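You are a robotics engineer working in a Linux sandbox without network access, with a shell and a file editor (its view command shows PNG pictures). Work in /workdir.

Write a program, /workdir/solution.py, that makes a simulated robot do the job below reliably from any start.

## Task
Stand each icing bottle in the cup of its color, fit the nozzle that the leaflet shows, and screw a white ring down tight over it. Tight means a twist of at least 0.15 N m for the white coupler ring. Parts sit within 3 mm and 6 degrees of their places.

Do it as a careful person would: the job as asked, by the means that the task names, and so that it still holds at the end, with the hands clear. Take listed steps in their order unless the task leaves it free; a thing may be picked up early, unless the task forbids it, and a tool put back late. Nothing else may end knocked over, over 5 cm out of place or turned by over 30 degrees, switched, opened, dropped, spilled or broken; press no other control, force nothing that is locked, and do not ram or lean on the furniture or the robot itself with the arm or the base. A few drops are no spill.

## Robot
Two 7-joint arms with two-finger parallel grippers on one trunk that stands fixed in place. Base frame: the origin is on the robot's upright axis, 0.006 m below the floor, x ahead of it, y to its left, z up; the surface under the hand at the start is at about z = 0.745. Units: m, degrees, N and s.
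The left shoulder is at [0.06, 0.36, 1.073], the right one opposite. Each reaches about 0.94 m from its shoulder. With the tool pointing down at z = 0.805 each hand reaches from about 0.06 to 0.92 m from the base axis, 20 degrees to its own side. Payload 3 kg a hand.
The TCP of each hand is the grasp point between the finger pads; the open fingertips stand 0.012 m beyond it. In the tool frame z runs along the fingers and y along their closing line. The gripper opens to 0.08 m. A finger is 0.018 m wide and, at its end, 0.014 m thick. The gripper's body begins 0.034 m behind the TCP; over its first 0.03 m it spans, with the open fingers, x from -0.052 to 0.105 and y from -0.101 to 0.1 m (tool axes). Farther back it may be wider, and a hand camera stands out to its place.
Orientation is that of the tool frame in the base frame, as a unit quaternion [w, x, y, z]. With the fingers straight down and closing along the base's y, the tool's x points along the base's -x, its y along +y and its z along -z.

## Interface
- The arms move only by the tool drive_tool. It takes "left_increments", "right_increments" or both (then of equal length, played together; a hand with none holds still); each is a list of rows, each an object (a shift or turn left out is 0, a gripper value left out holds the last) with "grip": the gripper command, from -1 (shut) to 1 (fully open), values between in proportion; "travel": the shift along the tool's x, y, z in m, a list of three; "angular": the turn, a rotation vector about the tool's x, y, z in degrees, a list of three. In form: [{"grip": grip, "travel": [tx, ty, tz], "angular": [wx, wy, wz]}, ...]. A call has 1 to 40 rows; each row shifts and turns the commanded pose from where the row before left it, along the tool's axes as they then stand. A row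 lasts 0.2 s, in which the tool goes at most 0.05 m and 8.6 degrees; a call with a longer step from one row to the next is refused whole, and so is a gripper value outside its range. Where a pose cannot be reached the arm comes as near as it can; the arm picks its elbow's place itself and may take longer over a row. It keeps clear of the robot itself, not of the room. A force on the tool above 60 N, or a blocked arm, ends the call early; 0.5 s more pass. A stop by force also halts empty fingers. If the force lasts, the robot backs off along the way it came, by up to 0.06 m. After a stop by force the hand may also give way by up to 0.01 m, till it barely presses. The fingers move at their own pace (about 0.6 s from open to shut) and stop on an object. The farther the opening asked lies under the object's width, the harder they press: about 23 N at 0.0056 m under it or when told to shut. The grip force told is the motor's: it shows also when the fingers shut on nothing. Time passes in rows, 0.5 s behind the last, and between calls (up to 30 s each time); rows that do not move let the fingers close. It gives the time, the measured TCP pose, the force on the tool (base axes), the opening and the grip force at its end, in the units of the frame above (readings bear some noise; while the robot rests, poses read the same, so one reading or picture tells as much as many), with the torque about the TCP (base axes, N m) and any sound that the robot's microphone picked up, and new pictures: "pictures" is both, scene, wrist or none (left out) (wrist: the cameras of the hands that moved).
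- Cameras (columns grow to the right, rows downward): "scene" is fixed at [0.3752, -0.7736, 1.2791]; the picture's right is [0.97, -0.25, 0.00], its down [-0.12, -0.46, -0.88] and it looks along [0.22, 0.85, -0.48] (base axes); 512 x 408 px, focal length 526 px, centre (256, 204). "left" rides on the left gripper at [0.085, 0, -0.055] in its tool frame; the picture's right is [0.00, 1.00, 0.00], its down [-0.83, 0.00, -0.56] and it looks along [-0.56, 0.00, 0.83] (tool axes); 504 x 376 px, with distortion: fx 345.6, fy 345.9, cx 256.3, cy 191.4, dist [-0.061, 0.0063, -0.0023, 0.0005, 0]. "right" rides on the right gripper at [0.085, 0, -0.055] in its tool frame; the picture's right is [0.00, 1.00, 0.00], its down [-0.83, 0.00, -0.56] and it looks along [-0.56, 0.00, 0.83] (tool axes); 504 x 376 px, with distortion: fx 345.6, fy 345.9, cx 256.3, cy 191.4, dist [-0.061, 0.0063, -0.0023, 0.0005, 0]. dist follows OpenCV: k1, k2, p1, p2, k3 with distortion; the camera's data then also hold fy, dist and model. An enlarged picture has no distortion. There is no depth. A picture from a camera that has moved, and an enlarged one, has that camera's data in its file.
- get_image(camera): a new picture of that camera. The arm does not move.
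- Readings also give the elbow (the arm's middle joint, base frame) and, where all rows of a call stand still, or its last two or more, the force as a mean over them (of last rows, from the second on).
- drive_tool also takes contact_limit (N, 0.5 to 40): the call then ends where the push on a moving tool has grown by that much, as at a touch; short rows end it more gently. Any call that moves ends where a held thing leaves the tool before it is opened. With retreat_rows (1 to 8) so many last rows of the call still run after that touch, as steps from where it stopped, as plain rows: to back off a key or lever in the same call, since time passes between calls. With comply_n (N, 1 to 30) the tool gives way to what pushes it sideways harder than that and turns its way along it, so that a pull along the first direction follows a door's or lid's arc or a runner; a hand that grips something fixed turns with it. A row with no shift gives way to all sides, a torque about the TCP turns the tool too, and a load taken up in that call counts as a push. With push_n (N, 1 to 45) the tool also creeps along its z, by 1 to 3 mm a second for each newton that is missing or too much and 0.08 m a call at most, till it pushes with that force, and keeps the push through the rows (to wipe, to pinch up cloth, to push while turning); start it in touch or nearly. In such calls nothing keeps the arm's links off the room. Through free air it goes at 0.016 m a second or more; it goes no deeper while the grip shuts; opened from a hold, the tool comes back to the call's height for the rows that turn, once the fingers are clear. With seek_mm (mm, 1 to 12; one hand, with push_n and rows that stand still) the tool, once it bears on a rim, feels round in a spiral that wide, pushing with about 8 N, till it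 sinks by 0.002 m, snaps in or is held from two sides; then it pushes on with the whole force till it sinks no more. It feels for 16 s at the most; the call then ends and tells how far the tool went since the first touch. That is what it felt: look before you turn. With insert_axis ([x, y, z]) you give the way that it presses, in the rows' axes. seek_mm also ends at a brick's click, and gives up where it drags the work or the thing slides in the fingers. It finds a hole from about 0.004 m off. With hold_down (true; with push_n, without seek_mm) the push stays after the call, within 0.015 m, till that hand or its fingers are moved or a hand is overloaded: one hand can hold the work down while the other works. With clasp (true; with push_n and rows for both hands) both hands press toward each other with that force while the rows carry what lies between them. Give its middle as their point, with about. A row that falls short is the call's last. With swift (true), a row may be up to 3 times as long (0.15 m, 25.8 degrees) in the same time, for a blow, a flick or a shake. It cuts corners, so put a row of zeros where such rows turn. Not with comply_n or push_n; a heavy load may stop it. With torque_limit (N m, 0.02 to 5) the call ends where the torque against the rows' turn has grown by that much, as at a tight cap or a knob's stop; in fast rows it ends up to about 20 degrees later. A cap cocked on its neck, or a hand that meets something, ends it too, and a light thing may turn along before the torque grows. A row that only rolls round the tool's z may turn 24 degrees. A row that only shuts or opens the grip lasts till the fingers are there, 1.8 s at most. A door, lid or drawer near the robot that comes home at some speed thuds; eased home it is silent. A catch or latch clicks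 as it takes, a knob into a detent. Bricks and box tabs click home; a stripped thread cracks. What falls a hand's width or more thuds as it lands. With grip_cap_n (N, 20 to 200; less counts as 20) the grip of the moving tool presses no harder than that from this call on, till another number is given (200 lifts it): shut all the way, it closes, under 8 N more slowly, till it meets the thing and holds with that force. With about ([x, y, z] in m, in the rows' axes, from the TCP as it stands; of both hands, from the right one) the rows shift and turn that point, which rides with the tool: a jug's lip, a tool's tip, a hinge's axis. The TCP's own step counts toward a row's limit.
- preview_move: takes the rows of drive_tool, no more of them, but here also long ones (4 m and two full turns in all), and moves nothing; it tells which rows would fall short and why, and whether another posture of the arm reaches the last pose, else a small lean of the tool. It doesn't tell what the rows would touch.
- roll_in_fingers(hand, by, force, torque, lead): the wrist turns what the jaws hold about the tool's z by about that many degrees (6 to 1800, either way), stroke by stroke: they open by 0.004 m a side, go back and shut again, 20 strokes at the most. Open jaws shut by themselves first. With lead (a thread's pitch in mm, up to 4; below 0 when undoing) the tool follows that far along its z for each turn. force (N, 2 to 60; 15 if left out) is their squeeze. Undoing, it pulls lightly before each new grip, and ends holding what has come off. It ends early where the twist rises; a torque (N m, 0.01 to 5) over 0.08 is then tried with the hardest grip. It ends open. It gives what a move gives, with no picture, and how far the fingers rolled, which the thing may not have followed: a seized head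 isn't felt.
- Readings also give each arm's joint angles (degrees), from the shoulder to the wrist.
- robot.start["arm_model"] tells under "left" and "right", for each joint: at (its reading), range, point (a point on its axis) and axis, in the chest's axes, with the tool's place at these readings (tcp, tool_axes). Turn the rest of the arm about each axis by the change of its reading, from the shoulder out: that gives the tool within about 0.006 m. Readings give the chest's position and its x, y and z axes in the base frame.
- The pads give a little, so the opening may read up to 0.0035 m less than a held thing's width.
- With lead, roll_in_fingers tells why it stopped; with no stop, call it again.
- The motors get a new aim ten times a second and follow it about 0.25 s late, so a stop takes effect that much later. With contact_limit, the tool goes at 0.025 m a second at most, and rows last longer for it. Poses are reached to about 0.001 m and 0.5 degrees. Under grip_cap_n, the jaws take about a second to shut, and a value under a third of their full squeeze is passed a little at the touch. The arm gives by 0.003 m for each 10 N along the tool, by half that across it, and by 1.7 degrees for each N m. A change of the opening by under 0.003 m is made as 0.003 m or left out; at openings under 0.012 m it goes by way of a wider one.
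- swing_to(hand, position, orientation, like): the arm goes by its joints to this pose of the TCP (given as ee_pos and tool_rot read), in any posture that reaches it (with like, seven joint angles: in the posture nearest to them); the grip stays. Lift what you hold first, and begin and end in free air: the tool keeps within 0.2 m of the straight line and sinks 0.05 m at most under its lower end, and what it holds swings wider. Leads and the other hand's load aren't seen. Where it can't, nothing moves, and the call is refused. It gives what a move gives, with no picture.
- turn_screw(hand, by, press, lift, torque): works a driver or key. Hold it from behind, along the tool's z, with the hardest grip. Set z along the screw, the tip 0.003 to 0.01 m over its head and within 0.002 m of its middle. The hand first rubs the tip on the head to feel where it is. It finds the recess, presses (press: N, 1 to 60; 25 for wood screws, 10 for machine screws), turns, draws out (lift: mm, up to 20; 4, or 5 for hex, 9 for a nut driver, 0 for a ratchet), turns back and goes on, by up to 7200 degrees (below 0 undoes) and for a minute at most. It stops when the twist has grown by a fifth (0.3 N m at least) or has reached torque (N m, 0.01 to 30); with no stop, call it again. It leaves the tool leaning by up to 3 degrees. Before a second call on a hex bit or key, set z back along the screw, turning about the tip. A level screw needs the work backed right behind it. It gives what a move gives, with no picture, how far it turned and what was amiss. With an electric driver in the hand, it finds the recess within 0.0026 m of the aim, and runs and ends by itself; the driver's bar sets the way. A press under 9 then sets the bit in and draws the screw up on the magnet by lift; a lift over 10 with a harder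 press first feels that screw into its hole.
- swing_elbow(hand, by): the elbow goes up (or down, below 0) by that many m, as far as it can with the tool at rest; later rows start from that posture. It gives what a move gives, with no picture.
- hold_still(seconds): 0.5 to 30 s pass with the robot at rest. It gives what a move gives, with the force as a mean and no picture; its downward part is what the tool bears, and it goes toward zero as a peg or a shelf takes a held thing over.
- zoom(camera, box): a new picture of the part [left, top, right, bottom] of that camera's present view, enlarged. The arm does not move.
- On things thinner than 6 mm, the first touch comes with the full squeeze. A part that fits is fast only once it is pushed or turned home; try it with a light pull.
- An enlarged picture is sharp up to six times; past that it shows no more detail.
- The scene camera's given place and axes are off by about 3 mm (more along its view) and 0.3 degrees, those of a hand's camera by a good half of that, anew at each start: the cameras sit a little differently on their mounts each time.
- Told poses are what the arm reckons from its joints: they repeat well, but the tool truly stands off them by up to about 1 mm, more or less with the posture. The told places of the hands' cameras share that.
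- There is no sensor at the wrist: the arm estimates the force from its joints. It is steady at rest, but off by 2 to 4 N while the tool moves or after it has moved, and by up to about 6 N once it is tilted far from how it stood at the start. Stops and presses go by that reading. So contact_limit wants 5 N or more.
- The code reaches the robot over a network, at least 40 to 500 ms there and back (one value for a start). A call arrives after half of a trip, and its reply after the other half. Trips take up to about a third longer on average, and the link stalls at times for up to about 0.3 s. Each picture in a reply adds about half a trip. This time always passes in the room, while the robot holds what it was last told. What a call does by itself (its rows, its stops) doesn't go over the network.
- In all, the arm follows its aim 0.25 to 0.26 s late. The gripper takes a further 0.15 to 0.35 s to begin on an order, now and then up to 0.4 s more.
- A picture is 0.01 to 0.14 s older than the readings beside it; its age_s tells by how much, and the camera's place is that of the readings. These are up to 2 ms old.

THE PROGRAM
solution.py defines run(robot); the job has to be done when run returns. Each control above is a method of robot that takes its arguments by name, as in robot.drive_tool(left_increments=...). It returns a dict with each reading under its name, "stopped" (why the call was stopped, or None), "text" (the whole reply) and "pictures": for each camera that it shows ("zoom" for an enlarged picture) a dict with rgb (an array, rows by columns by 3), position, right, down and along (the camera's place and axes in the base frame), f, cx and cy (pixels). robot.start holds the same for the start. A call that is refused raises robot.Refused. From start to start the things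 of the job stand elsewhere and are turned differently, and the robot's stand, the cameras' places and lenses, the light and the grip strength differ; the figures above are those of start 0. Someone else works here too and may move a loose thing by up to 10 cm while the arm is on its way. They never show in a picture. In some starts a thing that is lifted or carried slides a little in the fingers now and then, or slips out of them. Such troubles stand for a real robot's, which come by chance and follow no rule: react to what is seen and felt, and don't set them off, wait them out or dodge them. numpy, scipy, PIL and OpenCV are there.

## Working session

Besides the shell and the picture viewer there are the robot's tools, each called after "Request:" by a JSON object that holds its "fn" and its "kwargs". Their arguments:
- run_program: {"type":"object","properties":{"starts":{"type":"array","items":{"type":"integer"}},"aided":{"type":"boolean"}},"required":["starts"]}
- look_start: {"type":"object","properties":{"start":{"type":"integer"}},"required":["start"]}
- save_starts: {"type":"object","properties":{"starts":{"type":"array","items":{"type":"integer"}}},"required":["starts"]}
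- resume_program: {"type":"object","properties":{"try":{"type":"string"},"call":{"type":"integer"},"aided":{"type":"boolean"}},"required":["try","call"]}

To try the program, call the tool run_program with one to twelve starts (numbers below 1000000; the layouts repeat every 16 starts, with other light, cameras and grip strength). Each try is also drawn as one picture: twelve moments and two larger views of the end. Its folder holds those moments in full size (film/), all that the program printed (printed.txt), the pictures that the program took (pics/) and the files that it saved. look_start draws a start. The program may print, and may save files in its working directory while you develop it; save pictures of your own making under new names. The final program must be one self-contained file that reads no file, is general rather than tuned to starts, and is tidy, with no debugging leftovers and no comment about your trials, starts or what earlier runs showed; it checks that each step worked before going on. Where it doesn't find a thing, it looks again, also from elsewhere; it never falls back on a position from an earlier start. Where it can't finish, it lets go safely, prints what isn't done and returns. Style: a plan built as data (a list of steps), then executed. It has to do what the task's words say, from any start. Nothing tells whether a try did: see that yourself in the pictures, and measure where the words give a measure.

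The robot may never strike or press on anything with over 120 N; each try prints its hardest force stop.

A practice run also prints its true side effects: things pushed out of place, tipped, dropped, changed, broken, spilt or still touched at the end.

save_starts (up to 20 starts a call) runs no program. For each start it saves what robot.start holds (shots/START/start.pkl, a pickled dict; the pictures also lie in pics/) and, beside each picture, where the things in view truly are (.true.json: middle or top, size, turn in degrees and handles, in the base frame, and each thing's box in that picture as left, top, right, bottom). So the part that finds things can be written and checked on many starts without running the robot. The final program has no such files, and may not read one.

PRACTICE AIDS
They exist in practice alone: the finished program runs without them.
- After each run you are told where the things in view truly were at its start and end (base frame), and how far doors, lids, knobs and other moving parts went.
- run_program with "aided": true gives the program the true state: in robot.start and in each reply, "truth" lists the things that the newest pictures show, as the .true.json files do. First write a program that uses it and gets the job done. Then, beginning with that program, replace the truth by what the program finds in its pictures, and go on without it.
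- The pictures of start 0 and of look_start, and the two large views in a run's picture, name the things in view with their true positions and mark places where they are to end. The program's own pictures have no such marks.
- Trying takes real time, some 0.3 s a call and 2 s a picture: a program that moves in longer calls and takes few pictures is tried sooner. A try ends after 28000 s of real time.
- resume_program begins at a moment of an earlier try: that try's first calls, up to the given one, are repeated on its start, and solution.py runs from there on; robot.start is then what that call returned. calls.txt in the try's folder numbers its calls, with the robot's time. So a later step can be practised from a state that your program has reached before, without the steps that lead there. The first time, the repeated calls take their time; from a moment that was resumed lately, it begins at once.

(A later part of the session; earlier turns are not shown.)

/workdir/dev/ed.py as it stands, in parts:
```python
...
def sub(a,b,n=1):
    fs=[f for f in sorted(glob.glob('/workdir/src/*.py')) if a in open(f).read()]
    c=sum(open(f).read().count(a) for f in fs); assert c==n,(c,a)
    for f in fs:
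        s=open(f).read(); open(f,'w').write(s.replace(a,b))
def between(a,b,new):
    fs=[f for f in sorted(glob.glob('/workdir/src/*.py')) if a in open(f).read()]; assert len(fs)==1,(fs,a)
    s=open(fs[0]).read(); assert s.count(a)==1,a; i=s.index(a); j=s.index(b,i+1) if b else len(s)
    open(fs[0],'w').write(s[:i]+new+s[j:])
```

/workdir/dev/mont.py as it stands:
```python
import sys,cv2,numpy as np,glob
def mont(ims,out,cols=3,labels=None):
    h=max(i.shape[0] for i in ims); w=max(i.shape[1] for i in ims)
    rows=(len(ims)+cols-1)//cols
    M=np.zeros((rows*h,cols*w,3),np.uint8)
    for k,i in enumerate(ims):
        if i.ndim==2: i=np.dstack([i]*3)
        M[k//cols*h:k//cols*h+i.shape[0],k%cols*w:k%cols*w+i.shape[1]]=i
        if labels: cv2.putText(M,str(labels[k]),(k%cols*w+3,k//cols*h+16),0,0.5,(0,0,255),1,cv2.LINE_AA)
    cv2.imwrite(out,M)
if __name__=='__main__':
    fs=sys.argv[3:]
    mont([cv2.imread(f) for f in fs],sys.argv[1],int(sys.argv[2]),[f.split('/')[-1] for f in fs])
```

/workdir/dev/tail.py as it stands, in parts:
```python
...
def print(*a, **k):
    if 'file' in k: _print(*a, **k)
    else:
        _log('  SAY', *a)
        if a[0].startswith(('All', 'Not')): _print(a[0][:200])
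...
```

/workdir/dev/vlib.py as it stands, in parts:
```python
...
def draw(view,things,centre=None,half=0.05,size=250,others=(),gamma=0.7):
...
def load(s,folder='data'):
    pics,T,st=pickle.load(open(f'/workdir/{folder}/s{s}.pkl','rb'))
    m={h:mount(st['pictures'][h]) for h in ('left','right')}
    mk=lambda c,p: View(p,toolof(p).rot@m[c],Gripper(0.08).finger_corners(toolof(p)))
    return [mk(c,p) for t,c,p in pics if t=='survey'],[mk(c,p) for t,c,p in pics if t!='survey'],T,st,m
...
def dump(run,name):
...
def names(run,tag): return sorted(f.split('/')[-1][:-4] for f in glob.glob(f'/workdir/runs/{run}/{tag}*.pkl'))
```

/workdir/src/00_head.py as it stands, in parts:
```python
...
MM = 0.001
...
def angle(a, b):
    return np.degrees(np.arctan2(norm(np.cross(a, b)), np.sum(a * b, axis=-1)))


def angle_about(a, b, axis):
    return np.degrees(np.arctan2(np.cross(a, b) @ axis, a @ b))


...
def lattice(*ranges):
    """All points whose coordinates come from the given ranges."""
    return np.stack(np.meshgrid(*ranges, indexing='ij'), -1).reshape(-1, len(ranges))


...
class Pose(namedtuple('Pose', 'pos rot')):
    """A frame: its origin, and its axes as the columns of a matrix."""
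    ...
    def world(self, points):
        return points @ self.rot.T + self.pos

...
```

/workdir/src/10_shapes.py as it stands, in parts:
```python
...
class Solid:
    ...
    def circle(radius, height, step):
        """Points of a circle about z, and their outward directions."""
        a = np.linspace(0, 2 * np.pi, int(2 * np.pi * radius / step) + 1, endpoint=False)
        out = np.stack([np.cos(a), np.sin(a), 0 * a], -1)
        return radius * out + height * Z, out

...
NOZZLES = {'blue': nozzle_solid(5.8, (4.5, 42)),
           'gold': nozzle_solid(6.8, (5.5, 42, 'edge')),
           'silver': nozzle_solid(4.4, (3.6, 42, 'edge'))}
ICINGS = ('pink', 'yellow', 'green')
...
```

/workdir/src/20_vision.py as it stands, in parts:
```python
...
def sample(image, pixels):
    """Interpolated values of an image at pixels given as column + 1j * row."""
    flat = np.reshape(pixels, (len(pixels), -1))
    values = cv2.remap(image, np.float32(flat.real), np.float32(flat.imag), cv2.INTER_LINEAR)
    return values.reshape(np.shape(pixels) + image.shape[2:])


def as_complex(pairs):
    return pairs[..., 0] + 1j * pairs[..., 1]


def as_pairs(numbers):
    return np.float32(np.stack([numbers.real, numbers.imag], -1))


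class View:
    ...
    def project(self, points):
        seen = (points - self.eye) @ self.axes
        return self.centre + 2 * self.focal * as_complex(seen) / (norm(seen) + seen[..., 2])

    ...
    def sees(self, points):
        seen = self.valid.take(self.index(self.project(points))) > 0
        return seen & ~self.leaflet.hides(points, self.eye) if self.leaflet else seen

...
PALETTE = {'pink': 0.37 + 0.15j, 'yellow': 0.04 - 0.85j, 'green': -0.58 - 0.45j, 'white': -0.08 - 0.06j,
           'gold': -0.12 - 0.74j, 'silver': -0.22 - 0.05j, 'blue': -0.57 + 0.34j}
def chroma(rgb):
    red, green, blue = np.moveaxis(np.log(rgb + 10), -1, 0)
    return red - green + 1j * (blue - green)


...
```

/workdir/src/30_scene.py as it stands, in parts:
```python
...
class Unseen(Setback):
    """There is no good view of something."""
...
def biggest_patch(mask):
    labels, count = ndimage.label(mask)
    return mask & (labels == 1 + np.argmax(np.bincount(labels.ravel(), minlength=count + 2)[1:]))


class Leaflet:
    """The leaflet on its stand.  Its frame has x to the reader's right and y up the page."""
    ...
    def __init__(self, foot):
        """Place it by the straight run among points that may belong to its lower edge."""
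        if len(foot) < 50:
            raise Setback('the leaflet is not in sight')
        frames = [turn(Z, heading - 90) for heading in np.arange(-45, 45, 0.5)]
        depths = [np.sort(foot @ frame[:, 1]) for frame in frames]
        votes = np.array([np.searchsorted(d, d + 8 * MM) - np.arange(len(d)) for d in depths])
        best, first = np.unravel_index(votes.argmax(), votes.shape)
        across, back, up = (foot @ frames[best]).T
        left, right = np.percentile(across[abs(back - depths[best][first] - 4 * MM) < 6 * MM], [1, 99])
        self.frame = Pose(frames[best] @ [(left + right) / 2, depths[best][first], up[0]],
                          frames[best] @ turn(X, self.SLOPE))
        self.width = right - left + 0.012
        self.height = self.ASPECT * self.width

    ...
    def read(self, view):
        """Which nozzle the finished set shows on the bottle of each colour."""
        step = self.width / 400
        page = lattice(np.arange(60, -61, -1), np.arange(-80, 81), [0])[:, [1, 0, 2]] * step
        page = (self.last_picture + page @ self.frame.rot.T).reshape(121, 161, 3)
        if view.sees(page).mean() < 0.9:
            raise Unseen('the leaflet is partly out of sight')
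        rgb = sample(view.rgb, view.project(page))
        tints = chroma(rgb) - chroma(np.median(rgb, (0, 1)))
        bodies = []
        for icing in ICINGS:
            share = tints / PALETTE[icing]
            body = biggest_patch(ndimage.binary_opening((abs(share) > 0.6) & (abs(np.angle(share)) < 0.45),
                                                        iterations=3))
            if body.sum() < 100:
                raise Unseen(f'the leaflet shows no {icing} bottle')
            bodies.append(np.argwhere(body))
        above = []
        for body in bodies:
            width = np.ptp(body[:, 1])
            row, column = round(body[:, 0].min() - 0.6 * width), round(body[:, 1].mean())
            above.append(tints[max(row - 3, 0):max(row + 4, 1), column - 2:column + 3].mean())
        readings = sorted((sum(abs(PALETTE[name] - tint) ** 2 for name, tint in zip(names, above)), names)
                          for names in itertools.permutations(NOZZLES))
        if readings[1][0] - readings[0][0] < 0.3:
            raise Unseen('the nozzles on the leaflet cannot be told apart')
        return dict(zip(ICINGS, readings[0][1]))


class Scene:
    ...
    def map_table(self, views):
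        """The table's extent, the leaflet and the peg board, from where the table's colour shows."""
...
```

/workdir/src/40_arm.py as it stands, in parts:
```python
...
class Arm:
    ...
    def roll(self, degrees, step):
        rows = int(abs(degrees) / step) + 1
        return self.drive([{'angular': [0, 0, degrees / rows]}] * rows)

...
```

```bash
cd /workdir/dev; cat > v12.py <<'E'
from vlib import *
import os
ims=[]
for f in sorted(glob.glob('/workdir/runs/*/leaf*.pkl')):
    run,name=f.split('/')[-2],f.split('/')[-1][:-4]
    try: V,S,d=dump(run,name)
    except Exception as e: print(run,'ERR',e); continue
    if S is None: continue
    self=S.leaflet; view=V[0]
    step = self.width / 400
    page = lattice(np.arange(60, -61, -1), np.arange(-80, 81), [0])[:, [1, 0, 2]] * step
    page = (self.last_picture + page @ self.frame.rot.T).reshape(121, 161, 3)
    rgb = sample(view.rgb, view.project(page))
    tints = chroma(rgb) - chroma(np.median(rgb, (0, 1)))
    im=cv2.resize(np.uint8(np.clip(rgb[...,::-1]/np.median(rgb)*220,0,255)),None,fx=2,fy=2,interpolation=cv2.INTER_CUBIC)
    ab=[]
    for icing in ICINGS:
        share = tints / PALETTE[icing]
        body = biggest_patch(ndimage.binary_opening((abs(share) > 0.6) & (abs(np.angle(share)) < 0.45),iterations=3))
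        if body.sum()<100: ab.append(None); continue
        body=np.argwhere(body); width = np.ptp(body[:, 1])
        row, column = round(body[:, 0].min() - 0.6 * width), round(body[:, 1].mean())
        ab.append(tints[max(row - 3, 0):max(row + 4, 1), column - 2:column + 3].mean())
        cv2.rectangle(im,(2*column-5,2*row-7),(2*column+5,2*row+7),(0,0,0),1)
        cv2.rectangle(im,(2*int(body[:,1].min()),2*int(body[:,0].min())),(2*int(body[:,1].max()),2*int(body[:,0].max())),(0,0,0),1)
    try: r=list(self.read(view).values())
    except Setback as e: r=str(e)
    mg=0
    if None not in ab:
        rd = sorted((sum(abs(PALETTE[name] - tint) ** 2 for name, tint in zip(names, ab)), names) for names in itertools.permutations(NOZZLES)); mg=rd[1][0]-rd[0][0]
    print(run,name,'%.0f'%np.median(rgb),[None if a is None else np.round(complex(a),2) for a in ab],'%.2f'%mg,r if r!=['gold','silver','blue'] else '')
    ims.append((mg,im))
ims.sort(key=lambda x:x[0])
L=[i for m,i in ims[:10]+ims[-2:]]
cv2.imwrite('v.png',np.vstack([np.hstack(L[i:i+4]) for i in range(0,12,4)]))
E
python v12.py | sed 's/np.complex128//g' | cut -c1-150
```

```text
020_start109 leaf015 164 [(0.27-0.67j), (-0.01j), (-0.73+0.47j)] 0.89 
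020_start109 leaf016 164 [(0.25-0.58j), (-0.01j), (-0.74+0.48j)] 0.85 
020_start109 leaf017 146 [(0.24-0.64j), (-0+0.01j), (-0.55+0.47j)] 0.73 
020_start109 leaf018 148 [(0.24-0.66j), (-0.01+0.01j), (-0.58+0.48j)] 0.77 
020_start109 leaf019 166 [(0.24-0.63j), (-0.01j), (-0.53+0.44j)] 0.72 
020_start109 leaf020 140 [(0.23-0.63j), (-0+0.02j), (-0.55+0.48j)] 0.74 
020_start110 leaf015 181 [(0.23-0.73j), (-0.01-0j), (-0.6+0.52j)] 0.83 
020_start110 leaf016 182 [(0.21-0.66j), (-0.01-0.01j), (-0.61+0.53j)] 0.84 
020_start110 leaf017 202 [(0.22-0.7j), (-0.01-0.01j), (-0.59+0.52j)] 0.81 
020_start110 leaf018 179 [(0.22-0.71j), (-0.01-0.01j), (-0.63+0.54j)] 0.86 
020_start110 leaf019 181 [(0.22-0.67j), (-0.01-0j), (-0.6+0.53j)] 0.83 
020_start110 leaf020 179 [(0.23-0.72j), (-0.01-0.01j), (-0.61+0.53j)] 0.84 
020_start98 leaf015 112 [(0.19-0.64j), (-0.01+0.01j), (-0.48+0.45j)] 0.67 
020_start98 leaf016 180 [(0.2-0.58j), (-0.01-0j), (-0.51+0.46j)] 0.72 
020_start98 leaf017 108 [(0.19-0.6j), (-0.01+0.01j), (-0.51+0.46j)] 0.70 
020_start98 leaf018 137 [(0.19-0.61j), (-0.01+0.02j), (-0.46+0.42j)] 0.63 
020_start98 leaf019 178 [(0.19-0.57j), (-0.01-0j), (-0.51+0.46j)] 0.72 
020_start98 leaf020 104 [(0.19-0.62j), (-0.01+0.01j), (-0.5+0.45j)] 0.69 
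021_start109 leaf015 164 [(0.28-0.65j), (-0-0.01j), (-0.71+0.47j)] 0.88 
021_start110 leaf015 181 [(0.22-0.7j), (-0.01-0j), (-0.63+0.54j)] 0.86 
022_start0 leaf015 133 [(0.22-1.12j), (-0.02+0.01j), (-0.64+0.64j)] 0.93 
022_start107 leaf015 148 [(0.23-0.63j), (-0.01+0j), (-0.63+0.46j)] 0.79 
022_start109 leaf015 164 [(0.27-0.65j), (-0.01j), (-0.7+0.47j)] 0.87 
022_start16 leaf015 150 [(0.21-0.66j), (-0.01+0.01j), (-0.45+0.44j)] 0.65 
022_start32 leaf015 184 [(0.23-0.7j), (-0.01+0.01j), (-0.63+0.52j)] 0.83 
022_start98 leaf015 113 [(0.18-0.62j), (-0.01+0.01j), (-0.55+0.5j)] 0.76 
026_start102 leaf015 129 [(0.27-0.96j), (-0-0j), (-0.79+0.58j)] 1.01 
026_start104 leaf015 141 [(0.21-0.66j), (-0+0.01j), (-0.51+0.5j)] 0.74 
026_start106 leaf015 157 [(0.28-0.81j), (-0-0j), (-0.75+0.51j)] 0.93 
026_start111 leaf015 122 [(0.22-0.66j), (-0.03+0.02j), (-0.74+0.51j)] 0.88 
026_start113 leaf015 145 [(0.28-0.87j), (-0.01+0j), (-0.87+0.54j)] 1.02 
026_start124 leaf015 165 [(0.24-0.9j), (-0-0.01j), (-0.7+0.6j)] 0.96 
031_start104 leaf015 138 [(0.21-0.66j), (-0+0.01j), (-0.5+0.51j)] 0.74 
031_start106 leaf015 157 [(0.28-0.8j), (-0-0j), (-0.75+0.51j)] 0.92 
031_start128 leaf015 130 [(0.19-0.68j), (-0.02+0.02j), (-0.48+0.48j)] 0.68 
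031_start130 leaf015 119 [(0.18-0.71j), (-0.01+0.02j), (-0.52+0.53j)] 0.76 
031_start131 leaf015 145 [(0.21-0.8j), (-0.01+0j), (-0.61+0.56j)] 0.86 
031_start132 leaf015 165 [(0.21-0.86j), (-0.02+0j), (-0.57+0.56j)] 0.83 
031_start133 leaf015 124 [(0.21-0.75j), (-0.01+0.02j), (-0.48+0.48j)] 0.69 
031_start135 leaf015 98 [(0.21-0.74j), (-0-0j), (-0.53+0.51j)] 0.77 
031_start137 leaf015 206 [(0.24-0.95j), (-0-0.01j), (-0.68+0.58j)] 0.94 
031_start139 leaf015 135 [(0.27-0.74j), (0.01j), (-0.69+0.5j)] 0.86 
031_start141 leaf015 194 [(0.21-0.77j), (-0+0j), (-0.52+0.54j)] 0.78 
031_start142 leaf015 136 [(0.17-0.71j), (-0.01-0.01j), (-0.43+0.54j)] 0.72 
032_start145 leaf015 177 [(0.2-0.67j), (-0-0j), (-0.53+0.52j)] 0.77 
032_start146 leaf015 125 [(0.24-0.78j), (-0.01+0.02j), (-0.7+0.56j)] 0.90 
032_start147 leaf015 114 [(0.24-0.68j), (-0.03-0j), (-0.72+0.49j)] 0.87 
032_start148 leaf015 132 [(0.22-0.87j), (-0.02+0.01j), (-0.59+0.59j)] 0.86 
032_start150 leaf015 119 [(0.25-0.73j), (-0.01-0j), (-0.67+0.52j)] 0.87 
032_start151 leaf015 130 [(0.21-0.72j), (-0.01+0j), (-0.55+0.51j)] 0.78 
032_start152 leaf015 112 [(0.23-0.67j), (-0+0.01j), (-0.57+0.5j)] 0.78 
032_start154 leaf015 159 [(0.2-1.06j), (-0.01-0.02j), (-0.58+0.63j)] 0.91 
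032_start156 leaf015 115 [(0.27-0.84j), (-0.02-0j), (-0.84+0.54j)] 1.00 
032_start158 leaf015 132 [(0.22-0.8j), (-0.01+0j), (-0.61+0.56j)] 0.86 
032_start159 leaf015 125 [(0.21-0.74j), (0.01j), (-0.58+0.56j)] 0.83 
032_start172 leaf015 165 [(0.26-0.9j), (-0-0.01j), (-0.77+0.57j)] 0.99 
034_start145 leaf017 179 [(0.2-0.68j), (-0-0j), (-0.41+0.44j)] 0.63 
034_start159 leaf015 128 [(0.21-0.77j), (-0+0.01j), (-0.57+0.55j)] 0.82 
034_start160 leaf015 134 [(0.21-0.94j), (-0.01+0.01j), (-0.6+0.61j)] 0.88 
034_start161 leaf017 110 [(0.19-0.55j), (-0.02+0j), (-0.54+0.44j)] 0.71 
034_start165 leaf015 159 [(0.26-0.8j), (-0-0j), (-0.75+0.53j)] 0.94 
034_start166 leaf015 147 [(0.24-0.66j), (-0-0.01j), (-0.63+0.43j)] 0.79 
034_start167 leaf019 98 [(0.22-0.6j), (-0+0j), (-0.55+0.47j)] 0.75 
034_start169 leaf015 187 [(0.25-0.75j), (-0.01-0.01j), (-0.65+0.51j)] 0.86 
034_start170 leaf017 139 [(0.22-1.02j), (-0.01-0j), (-0.68+0.61j)] 0.95 
034_start171 leaf015 121 [(0.24-0.53j), (0j), (-0.54+0.43j)] 0.71 
034_start173 leaf017 125 [(0.04-0.1j), (-0+0j), (-0.62+0.56j)] 0.15 the nozzles on the leaflet cannot be told apart
034_start173 leaf018 141 [(0.01-0.01j), (-0.01+0.01j), (-0.58+0.54j)] 0.03 the nozzles on the leaflet cannot be told apart
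034_start173 leaf019 129 [(0.18-0.59j), (-0.02-0.01j), (-0.58+0.52j)] 0.81 
034_start177 leaf017 158 [(0.23-0.76j), (-0-0j), (-0.63+0.52j)] 0.84 
```

View /workdir/dev/v.png

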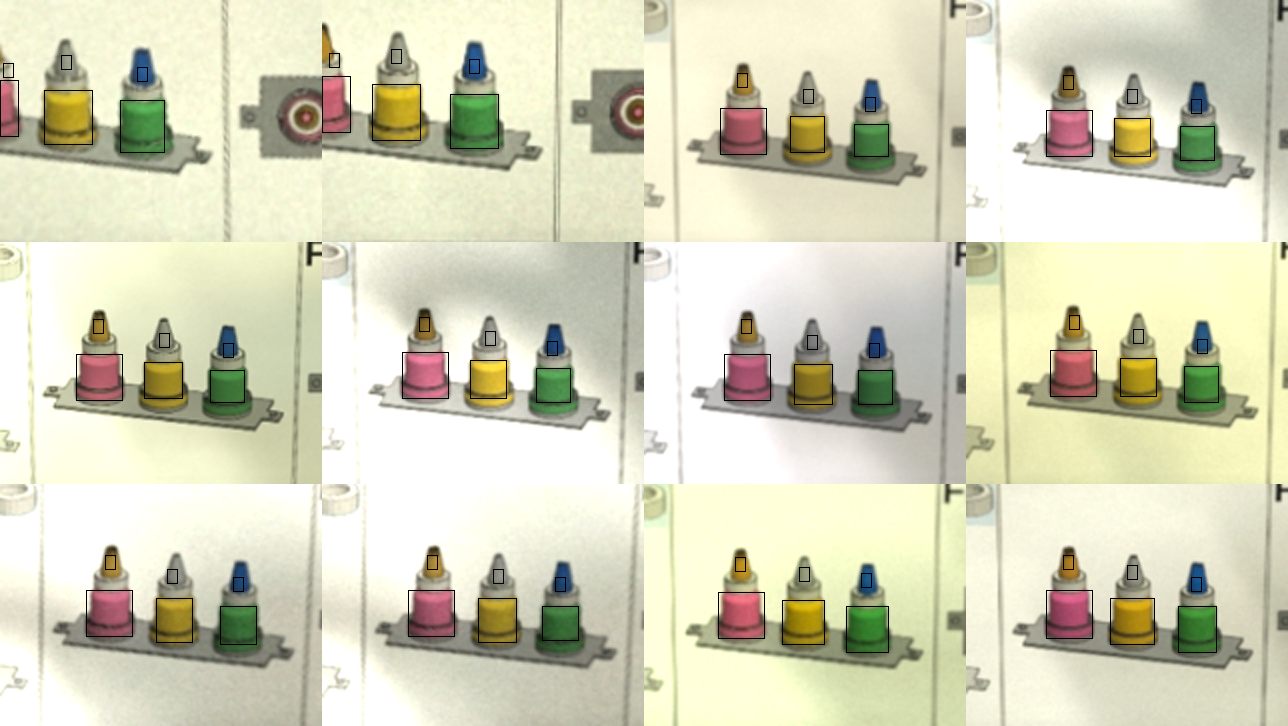

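```bash
cd /workdir/dev; cat > v13.py <<'E'
from vlib import *
import os
for f in sorted(glob.glob('/workdir/runs/03[124]*/scene.pkl')):
    sc=pickle.load(open(f,'rb')); fr=Pose(*sc['leaflet'][0])
    print(f.split('/')[-2], fr.pos.round(3), 'hd %.1f'%angle_about(-Y,fr.rot[:,0],Z), 'w %.3f'%sc['leaflet'][1])
run='034_start173'
V,S,d=dump(run,'sur014')
L=S.leaflet
ims=[]
for v in V:
    c=L.frame.world(np.array([[-1,0,0],[1,0,0],[1,2*L.ASPECT,0],[-1,2*L.ASPECT,0]])*L.width/2)
    if v.sees(L.frame.pos[None]).all():
        im=draw(v,[]); 
        for p in v.project(c): cv2.circle(im,(int(p.real),int(p.imag)),3,(0,0,255),-1)
        ims.append(im)
ims=(ims+ims)[:6]
h=min(i.shape[0] for i in ims)
cv2.imwrite('v.png',np.vstack([np.hstack([i[:h] for i in ims[k:k+3]]) for k in (0,3)]))
E
python v13.py
```

```text
031_start104 [0.782 0.173 0.746] hd -14.5 w 0.395
031_start106 [ 0.877 -0.119  0.74 ] hd 17.0 w 0.449
031_start128 [0.811 0.165 0.744] hd 11.0 w 0.428
031_start130 [0.773 0.025 0.739] hd -14.0 w 0.435
031_start131 [ 0.814 -0.152  0.743] hd -5.0 w 0.397
031_start132 [ 0.825 -0.115  0.747] hd 3.0 w 0.408
031_start133 [0.789 0.09  0.736] hd 3.0 w 0.436
031_start135 [0.9   0.249 0.735] hd 3.0 w 0.426
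031_start137 [0.834 0.026 0.734] hd -0.5 w 0.440
031_start139 [0.832 0.086 0.743] hd 4.5 w 0.431
031_start141 [0.859 0.082 0.741] hd -0.5 w 0.374
031_start142 [ 0.784 -0.239  0.733] hd -14.5 w 0.421
032_start145 [0.802 0.112 0.736] hd 13.5 w 0.424
032_start146 [0.772 0.027 0.739] hd -14.5 w 0.435
032_start147 [ 0.814 -0.149  0.743] hd -5.0 w 0.395
032_start148 [ 0.823 -0.109  0.746] hd 3.0 w 0.419
032_start150 [0.877 0.069 0.739] hd 12.5 w 0.408
032_start151 [0.896 0.242 0.733] hd 3.5 w 0.436
032_start152 [0.781 0.174 0.746] hd -14.0 w 0.397
032_start154 [ 0.878 -0.119  0.737] hd 16.5 w 0.451
032_start156 [ 0.776 -0.129  0.732] hd -15.0 w 0.456
032_start158 [ 0.787 -0.239  0.731] hd -14.0 w 0.419
032_start159 [0.862 0.163 0.741] hd -12.0 w 0.408
032_start172 [ 0.777 -0.13   0.733] hd -15.0 w 0.452
034_start145 [0.802 0.112 0.736] hd 13.5 w 0.424
034_start159 [0.862 0.163 0.741] hd -12.0 w 0.407
034_start160 [0.813 0.165 0.745] hd 10.5 w 0.426
034_start161 [0.796 0.139 0.736] hd 13.5 w 0.377
034_start165 [0.789 0.088 0.736] hd 2.5 w 0.437
034_start166 [0.877 0.07  0.74 ] hd 13.0 w 0.418
034_start167 [0.898 0.245 0.736] hd 3.5 w 0.431
034_start169 [0.833 0.022 0.735] hd -1.0 w 0.446
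034_start170 [ 0.879 -0.119  0.739] hd 17.5 w 0.451
034_start171 [0.83  0.085 0.743] hd 5.0 w 0.432
034_start173 [0.86 0.06 0.74] hd 0.5 w 0.327
034_start177 [0.802 0.112 0.737] hd 13.5 w 0.422
```

View /workdir/dev/v.png

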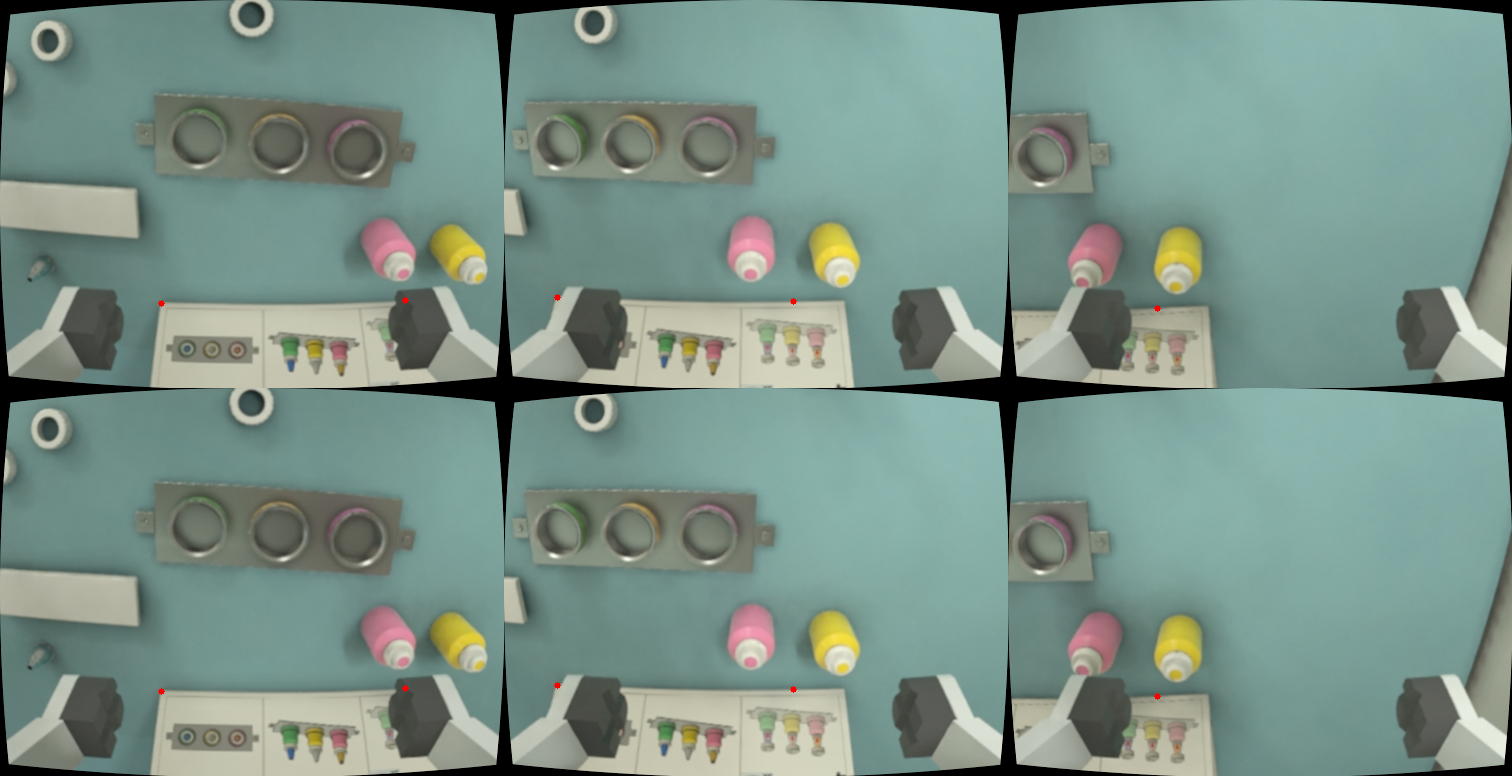

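```bash
cd /workdir/dev; cat > v14.py <<'E'
from vlib import *
ims=[]
for run in sys.argv[1:]:
    views,S0,d=dump(run,'sur014')
    u=names(run,'upd')[0]; _,self,_=dump(run,u)
    xs, ys = np.arange(0.2, 1.2, 4 * MM), np.arange(-0.9, 0.8, 4 * MM)
    cells = lattice(xs, ys, [self.table]).reshape(len(xs), len(ys), 3)
    middle = (abs(cells[..., 0] - 0.55) < 0.2) & (abs(cells[..., 1] + 0.05) < 0.45)
    bare, white = np.zeros(middle.shape, bool), np.zeros(middle.shape)
    for view in views:
        seen, rgb = view.sees(cells), sample(cv2.GaussianBlur(view.rgb, (0, 0), 1), view.project(cells))
        table = np.median(rgb[seen & middle], 0)
        alike = abs(chroma(rgb) - chroma(table)) < 0.16
        pale = ~alike & (abs(chroma(rgb) - PALETTE['white']) < 0.25) & (rgb[..., 0] > 1.4 * table[0])
        bare |= seen & alike & (rgb.sum(-1) > 0.5 * table.sum())
        white += seen * np.where(pale, 1, -1)
    top = biggest_patch(ndimage.binary_opening(bare, iterations=3))
    hull = cv2.convexHull(np.argwhere(top)[:, ::-1])[:, 0]
    inside = cv2.fillConvexPoly(np.uint8(top), hull, 1) > 0
    behind = cells[..., 0] > min(cup.middle[0] for cup in self.cups.values()) + 0.05
    footprint = biggest_patch(ndimage.binary_opening(inside & ~bare & behind, iterations=9))
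    foot = ndimage.binary_dilation(footprint, iterations=30) & (white > 0) & np.roll(bare, 2, 0)
    im=np.zeros(bare.shape+(3,),np.uint8)
    im[inside]=(60,60,60); im[bare&inside]=(140,140,60); im[bare&~inside]=(90,90,0); im[footprint]=(120,0,120); im[white>0]=(230,230,230); im[foot]=(0,200,255); im[foot&inside]=(0,0,255)
    ims.append(cv2.resize(im[::-1,::-1],None,fx=1.6,fy=1.6,interpolation=cv2.INTER_NEAREST))
cv2.imwrite('v.png',np.vstack([np.hstack(ims[k:k+2]) for k in range(0,len(ims),2)]))
E
python v14.py 034_start173 031_start141 034_start161 034_start177
```

```text
(no output)
```

View /workdir/dev/v.png

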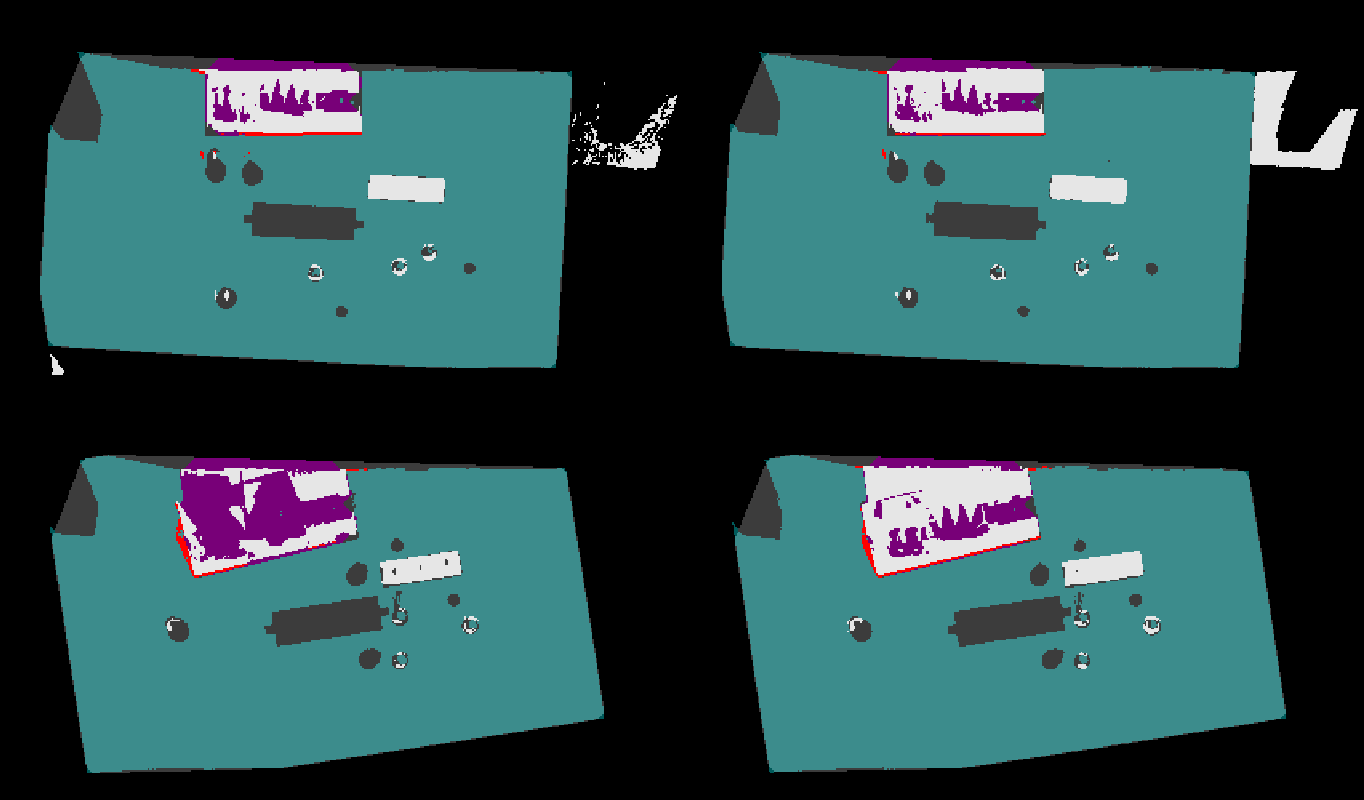

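```bash
cd /workdir/dev; nproc; cat > v15.py <<'E'
from vlib import *
from multiprocessing import Pool
def one(run):
    views,S0,d=dump(run,'sur014')
    u=names(run,'upd')[0]; _,self,_=dump(run,u)
    xs, ys = np.arange(0.2, 1.2, 4 * MM), np.arange(-0.9, 0.8, 4 * MM)
    cells = lattice(xs, ys, [self.table]).reshape(len(xs), len(ys), 3)
    middle = (abs(cells[..., 0] - 0.55) < 0.2) & (abs(cells[..., 1] + 0.05) < 0.45)
    bare, white = np.zeros(middle.shape, bool), np.zeros(middle.shape); anyw=bare.copy()
    for view in views:
        seen, rgb = view.sees(cells), sample(cv2.GaussianBlur(view.rgb, (0, 0), 1), view.project(cells))
        table = np.median(rgb[seen & middle], 0)
        alike = abs(chroma(rgb) - chroma(table)) < 0.16
        pale = ~alike & (abs(chroma(rgb) - PALETTE['white']) < 0.25) & (rgb[..., 0] > 1.4 * table[0])
        bare |= seen & alike & (rgb.sum(-1) > 0.5 * table.sum())
        white += seen * np.where(pale, 1, -1); anyw|=seen&pale
    top = biggest_patch(ndimage.binary_opening(bare, iterations=3))
    hull = cv2.convexHull(np.argwhere(top)[:, ::-1])[:, 0]
    inside = cv2.fillConvexPoly(np.uint8(top), hull, 1) > 0
    behind = cells[..., 0] > min(cup.middle[0] for cup in self.cups.values()) + 0.05
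    footprint = biggest_patch(ndimage.binary_opening(inside & ~bare & behind, iterations=9))
    out='%2d %s'%(int(run.split('start')[1])%16,run[:3]+run[9:])
    for it,m in ((30,white>0),(14,~bare),(30,~bare)):
        foot = ndimage.binary_dilation(footprint, iterations=it) & m & np.roll(bare, 2, 0)
        L=Leaflet(cells[foot&inside]); fr=L.frame
        out+=' | %4.0f %4.0f %5.1f w%3.0f'%(fr.pos[0]*1e3,fr.pos[1]*1e3,angle_about(-Y,fr.rot[:,0],Z),L.width*1e3/self.scale)
    return out
runs=[f.split('/')[-2] for f in sorted(glob.glob('/workdir/runs/03[124]*/scene.pkl'))]
with Pool(4) as p: print('\n'.join(sorted(p.map(one,runs))))
E
python v15.py
```

```text
2
 0 031128 |  811  165  11.0 w450 |  811  161  11.0 w454 |  811  161  11.0 w454
 0 034160 |  813  165  10.5 w449 |  813  161  10.5 w454 |  813  161  10.5 w454
 1 032145 |  802  112  13.5 w423 |  802  109  13.5 w427 |  802  109  13.5 w427
 1 034145 |  802  112  13.5 w423 |  802  109  13.5 w425 |  802  109  13.5 w425
 1 034161 |  795  141  13.5 w373 |  802  111  14.0 w424 |  802  111  14.0 w424
 1 034177 |  802  112  13.5 w421 |  801  110  13.5 w422 |  801  110  13.5 w422
 2 031130 |  773   25 -14.0 w450 |  772   25 -14.0 w447 |  772   25 -14.0 w447
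 2 032146 |  774   27 -14.0 w449 |  770   25 -14.0 w448 |  770   25 -14.0 w448
 3 031131 |  814 -152  -5.0 w397 |  813 -130  -4.5 w433 |  813 -130  -4.5 w433
 3 032147 |  814 -149  -5.0 w396 |  812 -135  -4.5 w429 |  812 -135  -4.5 w429
 4 031132 |  825 -115   3.0 w419 |  822 -104   3.0 w441 |  822 -104   3.0 w441
 4 032148 |  823 -109   3.0 w430 |  821 -104   3.0 w441 |  824 -152   3.0 w539
 5 031133 |  789   90   3.0 w432 |  787   84   3.0 w432 |  787   84   3.0 w432
 5 034165 |  789   88   2.5 w433 |  788   86   2.5 w429 |  788   86   2.5 w429
 6 032150 |  877   69  12.5 w382 |  874   71  12.5 w388 |  874   71  12.5 w388
 6 034166 |  878   68  12.5 w386 |  874   71  12.5 w387 |  874   71  12.5 w387
 7 031135 |  900  249   3.0 w397 |  897  243   3.0 w407 |  897  243   3.0 w407
 7 032151 |  896  242   3.5 w407 |  895  243   3.0 w407 |  895  243   3.0 w407
 7 034167 |  898  245   3.5 w404 |  897  243   3.0 w408 |  897  243   3.0 w408
 8 031104 |  782  173 -14.5 w411 |  781  171 -14.0 w412 |  781  171 -14.0 w412
 8 032152 |  781  174 -14.0 w414 |  783  182 -14.0 w390 |  780  171 -14.0 w413
 9 031137 |  834   26  -0.5 w428 |  835   20  -1.0 w431 |  835   20  -1.0 w431
 9 034169 |  833   20  -1.0 w431 |  832   18  -1.0 w430 |  832   18  -1.0 w430
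10 031106 |  877 -119  17.0 w447 |  874 -117  16.5 w454 |  874 -117  16.5 w454
10 032154 |  878 -119  16.5 w448 |  876 -118  17.0 w451 |  876 -118  17.0 w451
10 034170 |  879 -119  17.5 w452 |  875 -114  17.0 w450 |  875 -114  17.0 w450
11 031139 |  832   86   4.5 w434 |  830   84   4.5 w424 |  830   82   4.5 w428
11 034171 |  830   85   5.0 w434 |  828   85   5.0 w428 |  828   85   5.0 w428
12 032156 |  776 -129 -15.0 w453 |  776 -127 -14.5 w457 |  776 -127 -14.5 w457
12 032172 |  777 -130 -15.0 w449 |  777 -129 -14.5 w453 |  777 -129 -14.5 w453
13 031141 |  859   82  -0.5 w384 |  858   94  -0.5 w402 |  858   94  -0.5 w402
13 034173 |  860   60   0.5 w337 |  860   94   0.5 w403 |  860   94   0.5 w403
14 031142 |  784 -239 -14.5 w412 |  783 -239 -14.0 w408 |  783 -239 -14.0 w408
14 032158 |  787 -239 -14.0 w410 |  786 -239 -14.0 w407 |  786 -239 -14.0 w407
15 032159 |  862  163 -12.0 w380 |  859  155 -12.0 w382 |  859  155 -12.0 w382
15 034159 |  862  163 -12.0 w381 |  859  155 -12.0 w382 |  859  155 -12.0 w382
```

```bash
cd /workdir/dev; python - <<'E'
from ed import *
sub("""        left, right = np.percentile(across[abs(back - depths[best][first] - 4 * MM) < 6 * MM], [1, 99])
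""","""        edge = np.sort(across[abs(back - depths[best][first] - 4 * MM) < 6 * MM])
        left, *_, right = max(np.split(edge, np.flatnonzero(np.diff(edge) > 0.06) + 1), key=len)
""")
sub("self.width = right - left + 0.012","self.width = right - left + 4 * MM")
sub("foot = ndimage.binary_dilation(footprint, iterations=30) & (white > 0) & np.roll(bare, 2, 0)",
    "foot = ndimage.binary_dilation(footprint, iterations=20) & ~bare & np.roll(bare, 2, 0)")
between("        step = self.width / 400\n","        readings = sorted(","""        page = lattice(np.arange(60, -61, -1), np.arange(-100, 101), [0])[:, [1, 0, 2]] * self.width / 400
        page = (self.last_picture + page @ self.frame.rot.T).reshape(121, 201, 3)
        seen, rgb = view.sees(page), sample(view.rgb, view.project(page))
        if seen.mean() < 0.8:
            raise Unseen('the leaflet is partly out of sight')
        tints = seen * (chroma(rgb) - chroma(np.median(rgb[seen], 0)))
        shoulders = []
        for icing in ICINGS:
            share = tints / PALETTE[icing]
            painted = (abs(share) > 0.6) & (abs(np.angle(share)) < 0.45)
            rows, columns = np.nonzero(biggest_patch(ndimage.binary_opening(painted, iterations=3)))
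            if len(rows) < 100:
                raise Unseen(f'the leaflet shows no {icing} bottle')
            shoulders.append(complex(columns.mean(), rows.min()))
        spacing = np.ptp(np.real(shoulders)) / 2
        spot = spacing * as_complex(lattice(np.linspace(-0.06, 0.06, 5), np.linspace(-0.52, -0.34, 7)))
        above = as_complex(sample(as_pairs(tints), np.add.outer(shoulders, spot))).mean(1)
""")
E
cat ed.py; sed -n 72,102p ../src/30_scene.py
cat > v16.py <<'E'
from vlib import *
from multiprocessing import Pool
def one(run):
    views,S0,d=dump(run,'sur014')
    u=names(run,'upd')[0]; _,self,_=dump(run,u); old=self.leaflet
    self.fixtures=[]; self.place_board=lambda *a: None; self.map_table(views)
    L=self.leaflet; fr=L.frame
    out='%2d %s'%(int(run.split('start')[1])%16,run[:3]+run[9:])
    out+=' | %4.0f %4.0f %5.1f w%3.0f'%(fr.pos[0]*1e3,fr.pos[1]*1e3,angle_about(-Y,fr.rot[:,0],Z),L.width*1e3/self.scale)
    for n in names(run,'leaf'):
        v=dump(run,n)[0][0]
        for l in (L,old):
            v.leaflet=l
            try: r=list(l.read(v).values()); out+=' ok' if r==['gold','silver','blue'] else ' WRONG'
            except Setback as e: out+=' '+str(e)
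    return out
runs=[f.split('/')[-2] for f in sorted(glob.glob('/workdir/runs/0[23][1246]*/scene.pkl')) if names(f.split('/')[-2],'upd') and names(f.split('/')[-2],'sur')]
with Pool(2) as p: print('\n'.join(sorted(p.map(one,runs))))
E
python v16.py
```

```text
import glob
def sub(a,b,n=1):
    fs=[f for f in sorted(glob.glob('/workdir/src/*.py')) if a in open(f).read()]
    c=sum(open(f).read().count(a) for f in fs); assert c==n,(c,a)
    for f in fs:
        s=open(f).read(); open(f,'w').write(s.replace(a,b))
def between(a,b,new):
    fs=[f for f in sorted(glob.glob('/workdir/src/*.py')) if a in open(f).read()]; assert len(fs)==1,(fs,a)
    s=open(fs[0]).read(); assert s.count(a)==1,a; i=s.index(a); j=s.index(b,i+1) if b else len(s)
    open(fs[0],'w').write(s[:i]+new+s[j:])
        """The middle of the picture of the finished set."""
        return self.frame.world(0.23 * self.height * Y)

    def read(self, view):
        """Which nozzle the finished set shows on the bottle of each colour."""
        page = lattice(np.arange(60, -61, -1), np.arange(-100, 101), [0])[:, [1, 0, 2]] * self.width / 400
        page = (self.last_picture + page @ self.frame.rot.T).reshape(121, 201, 3)
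        seen, rgb = view.sees(page), sample(view.rgb, view.project(page))
        if seen.mean() < 0.8:
            raise Unseen('the leaflet is partly out of sight')
        tints = seen * (chroma(rgb) - chroma(np.median(rgb[seen], 0)))
        shoulders = []
        for icing in ICINGS:
            share = tints / PALETTE[icing]
            painted = (abs(share) > 0.6) & (abs(np.angle(share)) < 0.45)
            rows, columns = np.nonzero(biggest_patch(ndimage.binary_opening(painted, iterations=3)))
            if len(rows) < 100:
                raise Unseen(f'the leaflet shows no {icing} bottle')
            shoulders.append(complex(columns.mean(), rows.min()))
        spacing = np.ptp(np.real(shoulders)) / 2
        spot = spacing * as_complex(lattice(np.linspace(-0.06, 0.06, 5), np.linspace(-0.52, -0.34, 7)))
        above = as_complex(sample(as_pairs(tints), np.add.outer(shoulders, spot))).mean(1)
        readings = sorted((sum(abs(PALETTE[name] - tint) ** 2 for name, tint in zip(names, above)), names)
                          for names in itertools.permutations(NOZZLES))
        if readings[1][0] - readings[0][0] < 0.3:
            raise Unseen('the nozzles on the leaflet cannot be told apart')
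        return dict(zip(ICINGS, readings[0][1]))


class Scene:
    """What is known of the table and of all that stands on it."""
 0 0220 |  814  161  11.0 w455 ok ok
 0 02216 |  813  159  10.5 w451 ok ok
 0 02232 |  812  161  10.5 w454 ok ok
 0 031128 |  811  161  11.0 w455 ok ok
 0 034160 |  813  161  10.5 w455 ok ok
 1 026113 |  803  109  13.5 w427 ok ok
 1 032145 |  802  109  13.5 w428 ok ok
 1 034145 |  802  109  13.5 w426 ok ok
 1 034161 |  802  111  14.0 w425 ok ok
 1 034177 |  801  110  13.5 w422 ok ok
 2 02298 |  771   24 -14.0 w451 ok ok
 2 031130 |  772   25 -14.0 w448 ok ok
 2 032146 |  770   25 -14.0 w449 ok ok
 3 031131 |  813 -130  -4.5 w433 ok ok
 3 032147 |  812 -135  -4.5 w430 ok ok
 4 031132 |  822 -104   3.0 w441 ok ok
 4 032148 |  821 -104   3.0 w441 ok ok
 5 031133 |  787   84   3.0 w433 ok ok
 5 034165 |  788   86   2.5 w429 ok ok
 6 026102 |  875   70  13.0 w387 ok ok
 6 032150 |  874   71  12.5 w387 ok ok
 6 034166 |  874   71  12.5 w388 ok ok
 7 031135 |  897  244   3.0 w407 ok ok
 7 032151 |  895  244   3.0 w407 ok ok
 7 034167 |  897  244   3.0 w408 ok ok
 8 026104 |  781  171 -14.0 w412 ok ok
 8 031104 |  781  171 -14.0 w412 ok ok
 8 032152 |  780  172 -14.0 w413 ok ok
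 9 031137 |  835   20  -1.0 w432 ok ok
 9 034169 |  832   18  -1.0 w430 ok ok
10 026106 |  874 -117  16.5 w454 ok ok
10 031106 |  875 -118  16.5 w456 ok ok
10 032154 |  876 -118  17.0 w453 ok ok
10 034170 |  875 -115  17.0 w453 ok ok
11 022107 |  832   86   4.5 w421 ok ok
11 031139 |  831   68   4.5 w456 ok ok
11 034171 |  828   85   5.0 w428 ok ok
12 026124 |  774 -129 -14.5 w450 ok ok
12 032156 |  776 -127 -14.5 w458 ok ok
12 032172 |  777 -129 -14.5 w453 ok ok
13 021109 |  856   94   0.5 w403 ok ok
13 022109 |  856   94   0.5 w403 ok ok
13 031141 |  858   94  -0.5 w402 ok ok
13 034173 |  860   94   0.5 w403 ok ok ok ok ok ok
14 021110 |  785 -239 -14.0 w406 ok ok
14 031142 |  783 -239 -14.0 w409 ok ok
14 032158 |  786 -239 -14.0 w408 ok ok
15 026111 |  863  155 -12.0 w383 ok ok
15 032159 |  859  155 -12.0 w382 ok ok
15 034159 |  859  155 -12.0 w382 ok ok
```

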